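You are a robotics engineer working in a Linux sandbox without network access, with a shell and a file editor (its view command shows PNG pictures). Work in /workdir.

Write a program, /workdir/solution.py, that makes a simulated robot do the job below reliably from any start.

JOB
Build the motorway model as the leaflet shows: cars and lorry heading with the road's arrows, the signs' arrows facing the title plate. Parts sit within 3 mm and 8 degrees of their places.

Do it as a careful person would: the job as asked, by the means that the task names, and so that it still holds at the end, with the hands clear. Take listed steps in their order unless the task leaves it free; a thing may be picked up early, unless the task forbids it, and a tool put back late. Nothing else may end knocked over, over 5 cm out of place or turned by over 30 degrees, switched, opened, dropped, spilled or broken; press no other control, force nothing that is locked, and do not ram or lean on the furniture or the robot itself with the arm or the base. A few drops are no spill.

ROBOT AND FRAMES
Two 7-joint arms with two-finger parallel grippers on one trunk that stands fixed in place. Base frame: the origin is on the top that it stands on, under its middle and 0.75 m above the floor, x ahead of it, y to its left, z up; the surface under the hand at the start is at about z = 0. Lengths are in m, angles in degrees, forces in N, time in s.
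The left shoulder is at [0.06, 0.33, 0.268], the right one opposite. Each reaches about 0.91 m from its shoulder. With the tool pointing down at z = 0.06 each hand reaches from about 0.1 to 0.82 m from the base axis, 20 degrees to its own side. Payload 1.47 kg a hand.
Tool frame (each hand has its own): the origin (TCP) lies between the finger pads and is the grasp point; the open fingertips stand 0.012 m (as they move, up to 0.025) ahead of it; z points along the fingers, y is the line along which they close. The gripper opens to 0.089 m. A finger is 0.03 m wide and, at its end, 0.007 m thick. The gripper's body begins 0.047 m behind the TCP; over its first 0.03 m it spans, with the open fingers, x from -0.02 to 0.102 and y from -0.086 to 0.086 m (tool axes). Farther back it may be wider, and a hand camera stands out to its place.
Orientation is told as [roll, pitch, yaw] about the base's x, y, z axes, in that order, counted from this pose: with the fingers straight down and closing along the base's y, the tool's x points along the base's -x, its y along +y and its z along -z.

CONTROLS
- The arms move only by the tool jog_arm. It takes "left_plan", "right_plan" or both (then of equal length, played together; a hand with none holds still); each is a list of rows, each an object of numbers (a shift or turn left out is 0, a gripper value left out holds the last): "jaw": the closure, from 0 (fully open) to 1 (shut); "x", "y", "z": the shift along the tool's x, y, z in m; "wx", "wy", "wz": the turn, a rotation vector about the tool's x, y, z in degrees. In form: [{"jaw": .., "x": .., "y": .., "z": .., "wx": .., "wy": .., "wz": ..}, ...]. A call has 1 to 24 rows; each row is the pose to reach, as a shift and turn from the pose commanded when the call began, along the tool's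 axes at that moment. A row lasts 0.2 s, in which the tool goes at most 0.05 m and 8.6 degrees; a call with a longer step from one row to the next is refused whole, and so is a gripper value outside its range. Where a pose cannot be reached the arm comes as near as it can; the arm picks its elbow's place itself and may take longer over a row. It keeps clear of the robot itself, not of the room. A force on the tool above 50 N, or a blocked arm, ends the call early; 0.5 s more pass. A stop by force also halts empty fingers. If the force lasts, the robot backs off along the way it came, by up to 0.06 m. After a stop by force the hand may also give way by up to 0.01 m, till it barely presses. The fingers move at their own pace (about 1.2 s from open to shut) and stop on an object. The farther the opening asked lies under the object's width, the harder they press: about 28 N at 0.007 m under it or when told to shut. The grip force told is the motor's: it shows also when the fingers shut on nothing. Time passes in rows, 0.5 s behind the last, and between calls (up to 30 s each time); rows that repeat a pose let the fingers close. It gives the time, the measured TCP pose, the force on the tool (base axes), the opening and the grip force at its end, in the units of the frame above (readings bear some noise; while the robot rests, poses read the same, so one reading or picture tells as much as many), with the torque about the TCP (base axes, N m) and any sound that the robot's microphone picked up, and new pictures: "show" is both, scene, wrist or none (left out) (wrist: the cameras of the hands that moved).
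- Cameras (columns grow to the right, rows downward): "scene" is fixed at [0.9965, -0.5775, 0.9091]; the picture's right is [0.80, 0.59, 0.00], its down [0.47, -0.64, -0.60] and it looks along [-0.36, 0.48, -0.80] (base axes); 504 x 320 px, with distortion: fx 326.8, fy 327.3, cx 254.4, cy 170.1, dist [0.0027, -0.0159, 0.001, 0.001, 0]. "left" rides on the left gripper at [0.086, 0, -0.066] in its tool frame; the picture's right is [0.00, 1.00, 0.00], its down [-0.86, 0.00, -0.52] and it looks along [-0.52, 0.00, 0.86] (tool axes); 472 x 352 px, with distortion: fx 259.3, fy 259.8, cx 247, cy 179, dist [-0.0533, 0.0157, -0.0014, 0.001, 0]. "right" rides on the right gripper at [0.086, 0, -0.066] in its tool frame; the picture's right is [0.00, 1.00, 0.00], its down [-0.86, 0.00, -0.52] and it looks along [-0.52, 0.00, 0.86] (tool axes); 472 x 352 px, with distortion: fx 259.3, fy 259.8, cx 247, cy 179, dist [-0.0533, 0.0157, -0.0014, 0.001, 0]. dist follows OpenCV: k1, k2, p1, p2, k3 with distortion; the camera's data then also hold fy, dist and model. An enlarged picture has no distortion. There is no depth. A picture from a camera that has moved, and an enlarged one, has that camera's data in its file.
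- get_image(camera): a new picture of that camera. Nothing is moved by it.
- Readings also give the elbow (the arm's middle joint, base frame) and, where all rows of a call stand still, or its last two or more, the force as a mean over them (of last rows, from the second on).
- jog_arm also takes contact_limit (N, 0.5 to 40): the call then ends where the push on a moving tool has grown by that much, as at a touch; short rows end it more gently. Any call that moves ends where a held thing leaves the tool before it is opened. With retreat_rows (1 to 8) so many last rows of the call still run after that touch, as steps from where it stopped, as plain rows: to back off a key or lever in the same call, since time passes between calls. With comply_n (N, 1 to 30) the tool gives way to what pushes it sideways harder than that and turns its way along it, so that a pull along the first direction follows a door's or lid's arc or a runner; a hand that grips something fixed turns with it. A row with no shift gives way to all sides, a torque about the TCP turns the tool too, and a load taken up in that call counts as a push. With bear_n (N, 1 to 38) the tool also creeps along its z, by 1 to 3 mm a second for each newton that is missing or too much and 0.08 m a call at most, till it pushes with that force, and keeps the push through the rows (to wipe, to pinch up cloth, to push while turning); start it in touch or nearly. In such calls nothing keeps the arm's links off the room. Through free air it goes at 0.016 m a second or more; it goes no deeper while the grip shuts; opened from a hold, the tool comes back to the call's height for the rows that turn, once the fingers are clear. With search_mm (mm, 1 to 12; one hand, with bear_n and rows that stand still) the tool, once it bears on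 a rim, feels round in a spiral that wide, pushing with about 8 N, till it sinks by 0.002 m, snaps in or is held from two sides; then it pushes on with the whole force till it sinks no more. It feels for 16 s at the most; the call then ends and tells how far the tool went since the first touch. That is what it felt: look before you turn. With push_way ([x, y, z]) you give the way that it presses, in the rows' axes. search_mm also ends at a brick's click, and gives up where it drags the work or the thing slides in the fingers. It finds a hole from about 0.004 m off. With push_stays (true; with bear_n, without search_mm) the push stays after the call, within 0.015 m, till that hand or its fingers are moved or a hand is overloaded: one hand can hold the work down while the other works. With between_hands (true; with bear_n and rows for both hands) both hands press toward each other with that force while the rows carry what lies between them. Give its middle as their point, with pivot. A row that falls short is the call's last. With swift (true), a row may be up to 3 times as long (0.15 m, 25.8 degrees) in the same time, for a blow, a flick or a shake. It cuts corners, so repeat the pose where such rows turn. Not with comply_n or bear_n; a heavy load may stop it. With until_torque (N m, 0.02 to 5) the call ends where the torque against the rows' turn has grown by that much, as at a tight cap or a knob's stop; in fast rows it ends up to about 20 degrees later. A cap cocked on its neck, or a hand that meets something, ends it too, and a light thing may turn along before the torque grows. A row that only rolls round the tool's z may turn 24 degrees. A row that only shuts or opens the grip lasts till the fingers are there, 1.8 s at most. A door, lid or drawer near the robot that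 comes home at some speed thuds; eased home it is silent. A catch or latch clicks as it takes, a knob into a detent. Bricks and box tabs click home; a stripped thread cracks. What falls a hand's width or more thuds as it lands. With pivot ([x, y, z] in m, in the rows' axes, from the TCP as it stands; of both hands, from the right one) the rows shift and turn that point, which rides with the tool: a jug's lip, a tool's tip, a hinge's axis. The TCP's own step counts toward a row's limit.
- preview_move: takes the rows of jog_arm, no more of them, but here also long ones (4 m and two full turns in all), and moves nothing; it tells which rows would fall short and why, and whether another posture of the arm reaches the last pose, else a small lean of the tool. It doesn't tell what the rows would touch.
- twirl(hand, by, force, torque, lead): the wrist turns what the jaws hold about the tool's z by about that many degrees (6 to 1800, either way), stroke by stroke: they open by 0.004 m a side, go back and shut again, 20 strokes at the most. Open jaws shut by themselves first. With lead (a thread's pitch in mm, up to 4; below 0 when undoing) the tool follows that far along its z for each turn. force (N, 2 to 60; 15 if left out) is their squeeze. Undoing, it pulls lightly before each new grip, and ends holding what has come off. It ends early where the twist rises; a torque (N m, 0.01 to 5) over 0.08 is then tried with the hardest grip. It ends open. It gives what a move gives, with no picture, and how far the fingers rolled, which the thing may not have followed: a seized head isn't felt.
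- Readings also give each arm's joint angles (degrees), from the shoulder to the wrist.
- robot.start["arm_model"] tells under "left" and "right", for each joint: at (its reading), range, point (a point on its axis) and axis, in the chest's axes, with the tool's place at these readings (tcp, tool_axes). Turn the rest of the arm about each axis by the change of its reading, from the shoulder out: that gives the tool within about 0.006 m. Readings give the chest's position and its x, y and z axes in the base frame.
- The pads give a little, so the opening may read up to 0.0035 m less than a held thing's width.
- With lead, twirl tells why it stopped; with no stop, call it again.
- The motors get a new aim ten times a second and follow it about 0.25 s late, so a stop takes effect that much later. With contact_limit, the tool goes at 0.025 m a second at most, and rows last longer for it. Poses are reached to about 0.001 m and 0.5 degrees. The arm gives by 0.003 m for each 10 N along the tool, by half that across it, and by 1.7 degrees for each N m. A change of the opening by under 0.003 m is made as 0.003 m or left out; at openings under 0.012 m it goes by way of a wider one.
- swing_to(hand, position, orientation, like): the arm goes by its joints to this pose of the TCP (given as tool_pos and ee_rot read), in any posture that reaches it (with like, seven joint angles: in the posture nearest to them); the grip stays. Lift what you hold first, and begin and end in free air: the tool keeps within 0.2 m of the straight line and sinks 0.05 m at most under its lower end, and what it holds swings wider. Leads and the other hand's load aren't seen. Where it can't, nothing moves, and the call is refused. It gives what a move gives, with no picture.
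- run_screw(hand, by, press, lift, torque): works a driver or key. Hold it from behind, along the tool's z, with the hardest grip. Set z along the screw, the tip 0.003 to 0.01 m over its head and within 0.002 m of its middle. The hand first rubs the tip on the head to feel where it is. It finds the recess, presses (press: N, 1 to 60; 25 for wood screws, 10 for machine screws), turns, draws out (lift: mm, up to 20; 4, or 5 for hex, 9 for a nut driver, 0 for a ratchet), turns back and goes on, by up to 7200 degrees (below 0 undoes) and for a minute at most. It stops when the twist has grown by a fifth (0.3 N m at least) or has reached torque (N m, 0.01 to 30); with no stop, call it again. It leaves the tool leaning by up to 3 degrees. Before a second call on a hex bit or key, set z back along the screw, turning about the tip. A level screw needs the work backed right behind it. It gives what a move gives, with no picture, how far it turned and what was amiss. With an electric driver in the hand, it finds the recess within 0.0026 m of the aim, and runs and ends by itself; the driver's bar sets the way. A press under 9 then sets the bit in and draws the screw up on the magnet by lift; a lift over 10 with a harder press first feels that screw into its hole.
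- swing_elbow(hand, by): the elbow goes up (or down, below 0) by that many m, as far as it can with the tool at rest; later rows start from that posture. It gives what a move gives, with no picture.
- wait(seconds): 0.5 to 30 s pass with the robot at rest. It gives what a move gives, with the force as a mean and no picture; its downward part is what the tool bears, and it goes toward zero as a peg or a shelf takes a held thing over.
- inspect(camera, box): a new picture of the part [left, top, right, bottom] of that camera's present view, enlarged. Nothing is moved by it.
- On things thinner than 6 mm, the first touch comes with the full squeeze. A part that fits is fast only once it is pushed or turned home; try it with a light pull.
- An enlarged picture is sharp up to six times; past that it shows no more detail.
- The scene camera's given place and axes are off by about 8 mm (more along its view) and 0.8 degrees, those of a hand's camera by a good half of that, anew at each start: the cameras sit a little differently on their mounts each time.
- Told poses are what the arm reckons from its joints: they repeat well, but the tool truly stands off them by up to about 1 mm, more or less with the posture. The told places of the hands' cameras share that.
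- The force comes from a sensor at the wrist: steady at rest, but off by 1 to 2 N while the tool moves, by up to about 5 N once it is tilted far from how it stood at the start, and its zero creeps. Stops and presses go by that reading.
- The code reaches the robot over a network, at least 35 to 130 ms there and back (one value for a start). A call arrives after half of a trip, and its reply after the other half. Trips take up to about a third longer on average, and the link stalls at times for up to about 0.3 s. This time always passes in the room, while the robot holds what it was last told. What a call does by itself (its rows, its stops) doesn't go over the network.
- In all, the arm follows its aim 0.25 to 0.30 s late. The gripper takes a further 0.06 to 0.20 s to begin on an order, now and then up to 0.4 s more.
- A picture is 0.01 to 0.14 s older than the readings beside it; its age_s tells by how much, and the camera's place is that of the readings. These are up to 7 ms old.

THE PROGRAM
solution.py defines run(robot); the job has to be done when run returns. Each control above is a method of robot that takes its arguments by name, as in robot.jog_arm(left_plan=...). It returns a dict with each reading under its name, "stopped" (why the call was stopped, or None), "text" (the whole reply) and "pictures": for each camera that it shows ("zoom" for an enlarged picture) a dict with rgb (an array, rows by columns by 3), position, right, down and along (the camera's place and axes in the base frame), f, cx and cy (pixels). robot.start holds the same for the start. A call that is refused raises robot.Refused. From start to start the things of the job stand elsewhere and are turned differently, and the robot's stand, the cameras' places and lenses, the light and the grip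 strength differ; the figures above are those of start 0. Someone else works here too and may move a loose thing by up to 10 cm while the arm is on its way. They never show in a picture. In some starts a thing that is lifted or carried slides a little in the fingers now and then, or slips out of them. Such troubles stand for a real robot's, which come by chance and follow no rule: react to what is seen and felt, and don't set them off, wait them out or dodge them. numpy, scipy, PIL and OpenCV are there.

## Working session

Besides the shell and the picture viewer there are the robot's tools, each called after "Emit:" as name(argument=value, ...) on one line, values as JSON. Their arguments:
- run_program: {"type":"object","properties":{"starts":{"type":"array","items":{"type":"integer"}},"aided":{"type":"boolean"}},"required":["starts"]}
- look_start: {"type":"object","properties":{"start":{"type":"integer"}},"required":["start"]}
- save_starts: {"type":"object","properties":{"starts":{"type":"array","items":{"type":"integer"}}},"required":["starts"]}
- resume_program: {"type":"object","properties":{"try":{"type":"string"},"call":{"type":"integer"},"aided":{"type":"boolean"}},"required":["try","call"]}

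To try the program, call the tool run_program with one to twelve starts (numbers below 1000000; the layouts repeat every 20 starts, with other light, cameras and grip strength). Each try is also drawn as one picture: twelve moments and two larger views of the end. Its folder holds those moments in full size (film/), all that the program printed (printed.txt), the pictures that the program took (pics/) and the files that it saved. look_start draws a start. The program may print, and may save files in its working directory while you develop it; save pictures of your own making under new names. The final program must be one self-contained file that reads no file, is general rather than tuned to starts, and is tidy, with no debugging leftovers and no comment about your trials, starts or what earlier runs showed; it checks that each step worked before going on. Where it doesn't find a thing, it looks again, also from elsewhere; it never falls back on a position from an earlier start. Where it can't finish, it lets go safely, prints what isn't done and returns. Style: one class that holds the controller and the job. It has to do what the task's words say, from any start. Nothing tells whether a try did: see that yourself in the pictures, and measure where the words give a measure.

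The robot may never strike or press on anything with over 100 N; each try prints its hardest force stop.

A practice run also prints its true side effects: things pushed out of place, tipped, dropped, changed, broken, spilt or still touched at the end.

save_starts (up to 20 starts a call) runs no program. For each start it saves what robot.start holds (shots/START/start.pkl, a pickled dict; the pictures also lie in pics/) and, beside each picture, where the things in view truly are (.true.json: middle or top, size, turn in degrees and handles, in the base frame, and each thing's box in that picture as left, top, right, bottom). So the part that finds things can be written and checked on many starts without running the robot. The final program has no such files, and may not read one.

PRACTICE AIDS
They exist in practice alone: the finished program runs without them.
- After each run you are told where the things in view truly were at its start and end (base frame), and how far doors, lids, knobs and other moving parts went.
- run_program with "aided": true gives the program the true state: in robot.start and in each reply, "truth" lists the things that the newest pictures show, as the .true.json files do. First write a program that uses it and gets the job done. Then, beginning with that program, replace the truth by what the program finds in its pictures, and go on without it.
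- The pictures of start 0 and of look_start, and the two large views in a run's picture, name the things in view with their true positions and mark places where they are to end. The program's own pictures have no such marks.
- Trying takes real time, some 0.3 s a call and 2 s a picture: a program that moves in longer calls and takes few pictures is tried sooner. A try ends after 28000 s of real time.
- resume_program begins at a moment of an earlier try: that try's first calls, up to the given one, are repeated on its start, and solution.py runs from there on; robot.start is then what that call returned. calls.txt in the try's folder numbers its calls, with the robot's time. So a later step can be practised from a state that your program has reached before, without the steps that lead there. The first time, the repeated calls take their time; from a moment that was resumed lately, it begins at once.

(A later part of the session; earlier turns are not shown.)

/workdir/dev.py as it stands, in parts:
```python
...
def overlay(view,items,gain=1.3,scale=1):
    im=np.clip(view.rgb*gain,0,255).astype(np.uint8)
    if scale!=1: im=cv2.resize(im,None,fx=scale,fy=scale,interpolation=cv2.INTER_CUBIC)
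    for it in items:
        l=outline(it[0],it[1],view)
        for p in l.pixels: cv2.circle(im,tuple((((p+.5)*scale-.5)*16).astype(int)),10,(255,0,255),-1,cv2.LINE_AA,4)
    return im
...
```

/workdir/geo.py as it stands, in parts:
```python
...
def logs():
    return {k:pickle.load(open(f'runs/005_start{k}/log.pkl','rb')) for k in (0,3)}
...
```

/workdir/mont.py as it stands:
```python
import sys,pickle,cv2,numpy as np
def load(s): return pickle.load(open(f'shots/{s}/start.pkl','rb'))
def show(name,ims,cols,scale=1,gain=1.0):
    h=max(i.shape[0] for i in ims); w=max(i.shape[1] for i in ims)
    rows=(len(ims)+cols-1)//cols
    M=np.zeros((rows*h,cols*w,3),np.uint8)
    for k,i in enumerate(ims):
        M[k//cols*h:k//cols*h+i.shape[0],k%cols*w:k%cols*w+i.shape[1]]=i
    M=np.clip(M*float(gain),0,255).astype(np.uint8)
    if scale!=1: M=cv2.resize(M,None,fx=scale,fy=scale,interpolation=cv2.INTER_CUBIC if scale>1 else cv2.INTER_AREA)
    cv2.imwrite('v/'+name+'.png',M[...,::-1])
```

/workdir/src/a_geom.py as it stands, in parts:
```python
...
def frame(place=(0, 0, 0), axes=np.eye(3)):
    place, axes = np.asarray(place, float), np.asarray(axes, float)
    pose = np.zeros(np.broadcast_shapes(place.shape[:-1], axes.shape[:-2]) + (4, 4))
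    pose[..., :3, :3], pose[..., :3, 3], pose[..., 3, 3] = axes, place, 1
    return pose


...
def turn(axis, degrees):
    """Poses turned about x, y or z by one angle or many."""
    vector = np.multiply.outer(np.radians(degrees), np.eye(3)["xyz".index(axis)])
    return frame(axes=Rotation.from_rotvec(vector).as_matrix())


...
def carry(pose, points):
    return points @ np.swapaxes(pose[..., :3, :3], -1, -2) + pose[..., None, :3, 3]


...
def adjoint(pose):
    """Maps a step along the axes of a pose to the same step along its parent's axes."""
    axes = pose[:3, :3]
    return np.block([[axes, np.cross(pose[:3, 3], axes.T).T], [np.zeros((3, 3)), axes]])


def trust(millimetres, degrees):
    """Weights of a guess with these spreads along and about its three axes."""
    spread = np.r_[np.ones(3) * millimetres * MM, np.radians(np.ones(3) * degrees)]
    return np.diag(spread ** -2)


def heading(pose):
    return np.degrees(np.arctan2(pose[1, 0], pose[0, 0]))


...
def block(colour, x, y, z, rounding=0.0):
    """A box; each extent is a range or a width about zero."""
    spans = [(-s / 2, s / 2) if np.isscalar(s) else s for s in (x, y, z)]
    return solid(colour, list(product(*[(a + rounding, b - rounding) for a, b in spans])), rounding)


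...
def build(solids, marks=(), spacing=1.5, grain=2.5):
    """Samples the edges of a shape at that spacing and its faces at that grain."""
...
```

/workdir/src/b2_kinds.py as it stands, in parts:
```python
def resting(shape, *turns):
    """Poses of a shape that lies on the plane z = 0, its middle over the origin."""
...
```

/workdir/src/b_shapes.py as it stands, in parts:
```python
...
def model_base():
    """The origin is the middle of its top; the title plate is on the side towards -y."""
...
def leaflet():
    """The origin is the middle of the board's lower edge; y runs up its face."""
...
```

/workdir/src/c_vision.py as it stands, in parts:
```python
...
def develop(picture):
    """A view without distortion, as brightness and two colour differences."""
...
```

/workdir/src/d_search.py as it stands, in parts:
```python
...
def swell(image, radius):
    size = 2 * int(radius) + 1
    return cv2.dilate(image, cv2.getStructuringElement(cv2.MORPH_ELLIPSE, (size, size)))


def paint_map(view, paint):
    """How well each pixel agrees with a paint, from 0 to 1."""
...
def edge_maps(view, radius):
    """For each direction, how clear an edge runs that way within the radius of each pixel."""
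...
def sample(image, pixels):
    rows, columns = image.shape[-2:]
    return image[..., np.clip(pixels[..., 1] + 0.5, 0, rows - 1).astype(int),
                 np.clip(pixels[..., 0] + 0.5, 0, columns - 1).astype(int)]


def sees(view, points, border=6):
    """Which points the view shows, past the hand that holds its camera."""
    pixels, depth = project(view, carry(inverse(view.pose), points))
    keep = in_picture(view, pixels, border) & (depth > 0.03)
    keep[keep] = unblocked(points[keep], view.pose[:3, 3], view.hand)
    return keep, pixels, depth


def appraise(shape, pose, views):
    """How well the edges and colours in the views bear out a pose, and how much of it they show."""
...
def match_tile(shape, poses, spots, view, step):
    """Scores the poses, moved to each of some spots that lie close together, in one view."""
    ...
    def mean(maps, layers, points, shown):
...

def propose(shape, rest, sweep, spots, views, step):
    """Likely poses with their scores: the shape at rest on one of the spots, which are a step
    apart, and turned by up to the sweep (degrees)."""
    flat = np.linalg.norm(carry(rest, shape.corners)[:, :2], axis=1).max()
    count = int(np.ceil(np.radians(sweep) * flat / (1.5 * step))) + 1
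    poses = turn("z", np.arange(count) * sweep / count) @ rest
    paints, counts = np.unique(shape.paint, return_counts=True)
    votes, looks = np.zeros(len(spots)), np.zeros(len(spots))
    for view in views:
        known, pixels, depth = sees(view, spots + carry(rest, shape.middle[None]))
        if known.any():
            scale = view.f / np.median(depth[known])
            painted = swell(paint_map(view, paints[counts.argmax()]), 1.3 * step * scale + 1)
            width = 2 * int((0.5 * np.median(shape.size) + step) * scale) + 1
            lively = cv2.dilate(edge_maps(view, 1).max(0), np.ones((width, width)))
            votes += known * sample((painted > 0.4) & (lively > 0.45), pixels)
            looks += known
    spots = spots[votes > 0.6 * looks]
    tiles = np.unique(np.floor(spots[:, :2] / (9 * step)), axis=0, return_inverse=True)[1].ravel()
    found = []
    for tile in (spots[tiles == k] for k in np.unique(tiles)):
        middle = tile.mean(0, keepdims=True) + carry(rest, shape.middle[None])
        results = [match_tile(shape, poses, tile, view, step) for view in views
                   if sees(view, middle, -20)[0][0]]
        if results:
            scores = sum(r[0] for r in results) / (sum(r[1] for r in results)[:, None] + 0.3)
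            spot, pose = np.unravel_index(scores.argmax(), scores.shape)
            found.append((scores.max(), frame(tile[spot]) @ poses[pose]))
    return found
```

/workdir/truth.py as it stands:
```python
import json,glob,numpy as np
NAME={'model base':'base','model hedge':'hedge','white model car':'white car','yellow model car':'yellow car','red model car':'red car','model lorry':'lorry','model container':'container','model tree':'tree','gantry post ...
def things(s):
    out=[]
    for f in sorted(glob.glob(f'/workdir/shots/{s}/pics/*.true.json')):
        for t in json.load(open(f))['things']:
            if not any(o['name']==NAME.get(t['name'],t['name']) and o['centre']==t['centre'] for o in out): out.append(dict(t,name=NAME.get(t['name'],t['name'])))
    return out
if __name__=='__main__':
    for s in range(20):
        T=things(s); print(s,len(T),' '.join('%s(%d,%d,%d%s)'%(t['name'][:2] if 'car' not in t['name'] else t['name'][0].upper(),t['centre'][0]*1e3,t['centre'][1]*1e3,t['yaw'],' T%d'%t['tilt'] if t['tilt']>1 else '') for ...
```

View /workdir/v/a.png

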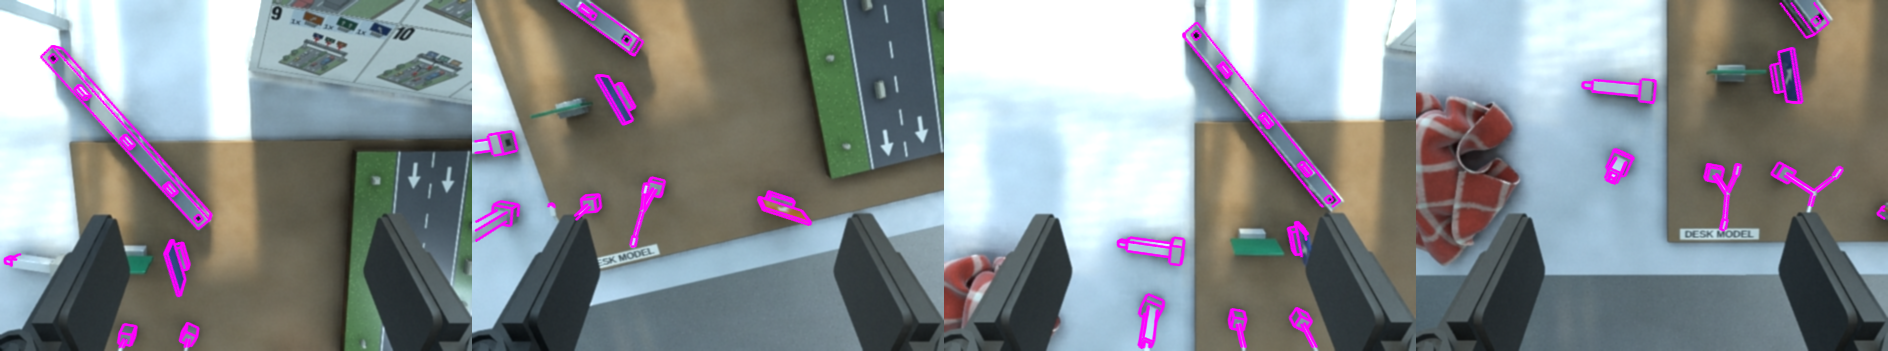

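```bash
cd /workdir; cat > t_big.py <<'E'
from dev import *
from truth import things
from mont import load
BASE=model_base(); MAT=build([block('mat',320,880,(-6,0))],(),8,20); LEAF=leaflet()
ims=[]
def grid(x0,x1,y0,y1,s,z): return np.array([(x,y,z) for x in np.arange(x0,x1,s) for y in np.arange(y0,y1,s)])
for s in range(20):
    st=load(s); v=develop(st['pictures']['scene']); out=[]; B=[t for t in things(s) if t['name']=='base'][0]; txt='%d %s'%(s,B['centre'][:2])
    for nm,S,rest,sw,g,step in [('base',BASE,np.eye(4),180,grid(.3,.8,-.6,.6,.008,.022),.008),('mat',MAT,np.eye(4),180,grid(.3,.8,-.6,.6,.015,.006),.015),('leaf',LEAF,resting(LEAF,('x',60))[0],360,grid(.1,.7,-.7,.7,.012,0),.012)]:
        t=time.time(); F=sorted(propose(S,rest,sw,g,[v],step),key=lambda f:-f[0]); R=[]
        for sc,P in F[:5]:
            W=adjoint(frame(axes=P[:3,:3])); r=fit(S,P,[v],P,W.T@trust([15,15,8],[.7,.7,5])@W,(10,7,5,3,3)); R.append((appraise(S,r.pose,[v]).score,r.pose))
        R.sort(key=lambda r:-r[0])
        if R: out.append((S,R[0][1])); txt+=' | %s %.1fs %s %s %.0f'%(nm,time.time()-t,np.round([r[0] for r in R[:2]],2),R[0][1][:3,3],heading(R[0][1]))
    print(txt); ims.append(overlay(v,out))
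show('a',ims,4,.9)
L=logs(); show('b',[L[3][i]['pic']['rgb'] for i in (28,29,30,31)],4,1,1.3)
E
python3 t_big.py
```

```text
0 [0.502, 0.0] | base 0.7s [0.41 0.24] [0.498 0.005 0.032] 90 | mat 0.4s [0.41 0.38] [ 0.519 -0.101  0.015] 0 | leaf 0.8s [0.35 0.34] [ 0.36  -0.228  0.001] -81
1 [0.503, 0.029] | base 0.6s [0.42 0.24] [0.515 0.029 0.033] 0 | mat 0.3s [0.35 0.29] [ 0.534 -0.108  0.011] -180 | leaf 0.8s [0.28 0.21] [0.297 0.036 0.001] 94
2 [0.579, -0.025] | base 0.7s [0.46 0.46] [ 0.584 -0.016  0.033] 176 | mat 0.4s [0.25 0.25] [ 0.526 -0.166  0.013] 0 | leaf 0.7s [0.28 0.28] [ 0.344 -0.264  0.001] -90
3 [0.502, 0.0] | base 0.6s [0.45 0.27] [ 0.47  -0.011  0.009] 91 | mat 0.3s [0.42 0.37] [ 0.496 -0.229  0.   ] 1 | leaf 0.8s [0.47 0.44] [ 0.332 -0.148 -0.   ] -91
4 [0.502, -0.3] | base 0.7s [0.51 0.51] [ 0.499 -0.317  0.023] 90 | mat 0.3s [0.33 0.29] [ 0.521 -0.204  0.005] 180 | leaf 0.8s [0.37 0.36] [ 0.328 -0.379  0.002] -85
5 [0.502, 0.0] | base 0.7s [0.52 0.52] [0.501 0.008 0.028] 90 | mat 0.3s [0.45 0.45] [0.522 0.11  0.013] 180 | leaf 0.8s [0.39 0.34] [ 0.298  0.053 -0.003] 91
6 [0.502, -0.05] | base 0.7s [0.46 0.46] [ 0.507 -0.046  0.011] 90 | mat 0.3s [0.28 0.28] [0.581 0.103 0.009] -1 | leaf 0.8s [0.38 0.25] [ 0.315 -0.035 -0.004] 84
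7 [0.502, 0.05] | base 0.7s [0.49 0.49] [0.499 0.055 0.018] 90 | mat 0.3s [0.3  0.28] [ 0.523 -0.066  0.006] 0 | leaf 0.7s [0.44 0.21] [ 0.312  0.03  -0.001] 95
8 [0.502, -0.3] | base 0.7s [0.49 0.49] [ 0.505 -0.311  0.027] 90 | mat 0.3s [0.43 0.42] [ 0.526 -0.219  0.012] -180 | leaf 0.7s [0.32 0.29] [ 0.305 -0.291 -0.   ] 92
9 [0.502, 0.0] | base 0.7s [0.38 0.38] [0.498 0.005 0.024] 89 | mat 0.3s [0.34 0.32] [ 0.52  -0.147  0.012] -0 | leaf 0.8s [0.19 0.18] [ 0.563 -0.251  0.003] -120
10 [0.504, -0.032] | base 0.6s [0.47 0.47] [ 0.501 -0.033  0.024] 93 | mat 0.3s [0.45 0.43] [0.52  0.074 0.011] -179 | leaf 0.7s [0.29 0.21] [ 0.352 -0.015  0.004] -89
11 [0.502, 0.0] | base 0.6s [0.49 0.49] [ 0.503 -0.009  0.024] 91 | mat 0.3s [0.42 0.41] [0.526 0.151 0.012] -179 | leaf 0.8s [0.42 0.28] [0.306 0.046 0.011] 92
12 [0.502, 0.0] | base 0.7s [0.48 0.29] [0.493 0.011 0.028] 90 | mat 0.3s [0.45 0.42] [ 0.514 -0.165  0.009] 0 | leaf 0.8s [0.36 0.32] [ 0.381 -0.104 -0.001] -90
13 [0.502, -0.05] | base 0.7s [0.46 0.28] [ 0.485 -0.051  0.027] 89 | mat 0.3s [0.31 0.31] [0.508 0.067 0.009] 179 | leaf 0.8s [0.35 0.31] [ 0.291 -0.024 -0.006] 97
14 [0.502, -0.3] | base 0.6s [0.47 0.47] [ 0.48  -0.292  0.019] 89 | mat 0.3s [0.41 0.41] [ 0.504 -0.178  0.006] 179 | leaf 0.7s [0.34 0.27] [0.457 0.276 0.   ] -37
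15 [0.502, -0.3] | base 0.6s [0.46 0.45] [ 0.501 -0.304  0.009] 90 | mat 0.2s [0.35 0.31] [ 0.527 -0.421 -0.   ] -0 | leaf 0.7s [0.4  0.38] [ 0.343 -0.312 -0.01 ] 89
16 [0.502, 0.0] | base 0.6s [0.51 0.51] [ 0.512 -0.005  0.019] 90 | mat 0.3s [0.42 0.42] [ 0.534 -0.136  0.004] 180 | leaf 0.8s [0.36 0.32] [0.328 0.023 0.003] -99
17 [0.502, -0.3] | base 0.6s [0.46 0.27] [ 0.494 -0.304  0.022] 90 | mat 0.2s [0.33 0.29] [ 0.516 -0.41   0.008] 0 | leaf 0.7s [0.42 0.42] [ 0.336 -0.317  0.001] -93
18 [0.502, -0.3] | base 0.6s [0.43 0.18] [ 0.512 -0.312  0.011] 91 | mat 0.2s [0.31 0.24] [ 0.582 -0.428  0.004] 1 | leaf 0.8s [0.37 0.27] [ 0.341 -0.398 -0.012] 93
19 [0.452, -0.05] | base 0.6s [0.46 0.46] [ 0.446 -0.041  0.036] 89 | mat 0.3s [0.44 0.44] [ 0.464 -0.184  0.017] -0 | leaf 0.7s [0.65 0.57] [ 0.619 -0.23   0.   ] -90
```

View /workdir/v/b.png

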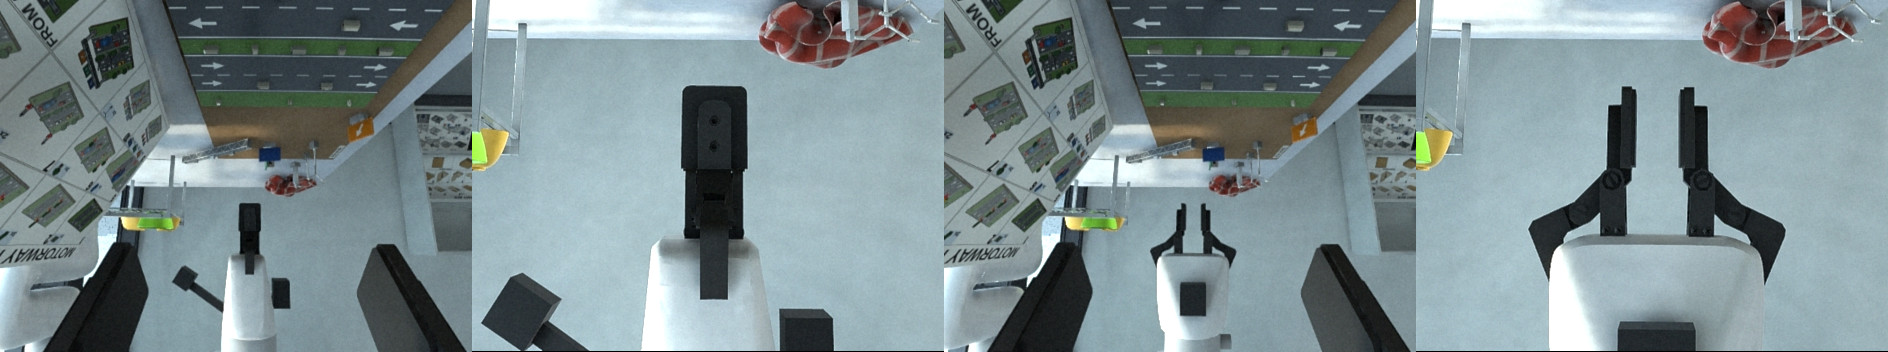

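```bash
cd /workdir; python3 - <<'E'
s=open('src/d_search.py').read()
a=s.index('def propose(')
s=s[:a]+'''def sift(shape, rest, spots, views, step):
    """The spots where the views show the shape's main colour, and edges near by."""
    paints, counts = np.unique(shape.paint, return_counts=True)
    votes, looks = np.zeros(len(spots)), np.zeros(len(spots))
    for view in views:
        known, pixels, depth = sees(view, spots + carry(rest, shape.middle[None]))
        if known.any():
            scale = view.f / np.median(depth[known])
            painted = swell(paint_map(view, paints[counts.argmax()]), 1.3 * step * scale + 1)
            width = 2 * int((0.5 * np.median(shape.size) + step) * scale) + 1
            lively = cv2.dilate(edge_maps(view, 1).max(0), np.ones((width, width)))
            votes += known * sample((painted > 0.4) & (lively > 0.45), pixels)
            looks += known
    return spots[votes > 0.6 * looks]


def propose(shape, rest, sweep, spots, views, step):
    """Likely poses with their scores: the shape at rest on one of the spots, which are a step
    apart, and turned by up to the sweep (degrees)."""
    radius = np.linalg.norm(carry(rest, shape.corners)[:, :2], axis=1).max()
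    count = int(np.ceil(np.radians(sweep) * radius / (1.5 * step))) + 1
    poses = turn("z", np.arange(count) * sweep / count) @ rest
    tiles = np.unique(np.floor(spots[:, :2] / (9 * step)), axis=0, return_inverse=True)[1].ravel()
    found = []
    for tile in (spots[tiles == k] for k in np.unique(tiles)):
        middle = tile.mean(0, keepdims=True) + carry(rest, shape.middle[None])
        results = [match_tile(shape, poses, tile, view, step) for view in views
                   if sees(view, middle, -20)[0][0]]
        if results:
            scores = sum(r[0] for r in results) / (sum(r[1] for r in results)[:, None] + 0.3)
            spot, pose = np.unravel_index(scores.argmax(), scores.shape)
            found.append((scores.max(), frame(tile[spot]) @ poses[pose]))
    return found
'''
open('src/d_search.py','w').write(s)
s=open('t_big.py').read()
s=s.replace("grid(.3,.8,-.6,.6,.015,.006)","grid(B['centre'][0]-.15,B['centre'][0]+.15,B['centre'][1]-.15,B['centre'][1]+.15,.012,.006)").replace(",.015),",",.012),").replace("grid(.1,.7,-.7,.7,.012,0)","grid(.1,.4,B['centre'][1]-.25,B['centre'][1]+.25,.01,0),.01)]:#").replace("F[:5]","F[:8]")
s=s.replace("L=logs(); show('b'","#")
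open('t_big.py','w').write(s)
E
python3 t_big.py | cut -d'|' -f1,3,4
```

```text
0 [0.502, 0.0] | mat 0.2s [0.64 0.53] [0.52  0.004 0.018] 0 | leaf 0.3s [0.3  0.27] [ 0.314 -0.053 -0.006] 90
1 [0.503, 0.029] | mat 0.2s [0.42 0.38] [ 0.533 -0.028  0.011] -180 | leaf 0.3s [0.28 0.21] [0.297 0.037 0.003] 94
2 [0.579, -0.025] | mat 0.2s [0.33 0.3 ] [0.518 0.044 0.005] 1 | leaf 0.4s [0.28 0.23] [0.283 0.05  0.004] 85
3 [0.502, 0.0] | mat 0.2s [0.41 0.37] [ 0.495 -0.031  0.001] 0 | leaf 0.3s [0.43 0.43] [ 0.333 -0.132 -0.001] -91
4 [0.502, -0.3] | mat 0.2s [0.55 0.43] [ 0.522 -0.315  0.009] 180 | leaf 0.4s [0.37 0.36] [ 0.376 -0.174  0.002] -7
5 [0.502, 0.0] | mat 0.3s [0.57 0.49] [0.522 0.01  0.013] 180 | leaf 0.4s [0.39 0.32] [ 0.299  0.053 -0.003] 91
6 [0.502, -0.05] | mat 0.2s [0.49 0.43] [ 0.531 -0.035 -0.   ] 180 | leaf 0.4s [0.39 0.27] [ 0.316 -0.035 -0.003] 84
7 [0.502, 0.05] | mat 0.2s [0.5  0.37] [0.518 0.056 0.001] -0 | leaf 0.4s [0.44 0.31] [ 0.313  0.03  -0.001] 96
8 [0.502, -0.3] | mat 0.2s [0.52 0.44] [ 0.527 -0.305  0.014] -180 | leaf 0.4s [0.39 0.28] [ 0.319 -0.279  0.   ] 92
9 [0.502, 0.0] | mat 0.2s [0.52 0.52] [0.52  0.003 0.009] -0 | leaf 0.3s [0.27 0.23] [ 0.296 -0.025  0.006] 83
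10 [0.504, -0.032] | mat 0.2s [0.6  0.55] [ 0.519 -0.     0.007] 1 | leaf 0.3s [0.36 0.24] [ 0.309 -0.04   0.005] 87
11 [0.502, 0.0] | mat 0.2s [0.46 0.42] [ 0.527 -0.026  0.008] -180 | leaf 0.3s [0.42 0.25] [0.306 0.046 0.011] 92
12 [0.502, 0.0] | mat 0.2s [0.58 0.47] [0.515 0.009 0.012] 0 | leaf 0.3s [0.35 0.29] [ 0.29  -0.021  0.008] 86
13 [0.502, -0.05] | mat 0.2s [0.49 0.38] [ 0.508 -0.045  0.014] 179 | leaf 0.4s [0.35 0.21] [ 0.292 -0.023 -0.005] 97
14 [0.502, -0.3] | mat 0.2s [0.58 0.41] [ 0.502 -0.289  0.005] 179 | leaf 0.3s [0.34 0.28] [ 0.31  -0.293  0.005] 92
15 [0.502, -0.3] | mat 0.2s [0.5  0.38] [ 0.525 -0.306 -0.004] 0 | leaf 0.4s [0.39 0.38] [ 0.357 -0.318 -0.006] 91
16 [0.502, 0.0] | mat 0.2s [0.54 0.52] [ 0.534 -0.006  0.003] 180 | leaf 0.4s [0.35 0.32] [ 0.314  0.011 -0.007] 87
17 [0.502, -0.3] | mat 0.2s [0.52 0.39] [ 0.517 -0.307  0.009] -0 | leaf 0.3s [0.4  0.34] [ 0.331 -0.293  0.008] 90
18 [0.502, -0.3] | mat 0.2s [0.48 0.48] [ 0.533 -0.31  -0.006] 1 | leaf 0.4s [0.37 0.33] [ 0.341 -0.398 -0.012] 93
19 [0.452, -0.05] | mat 0.2s [0.52 0.44] [ 0.466 -0.041  0.018] -1 | leaf 0.4s [0.3  0.25] [ 0.249 -0.019  0.   ] 89
```

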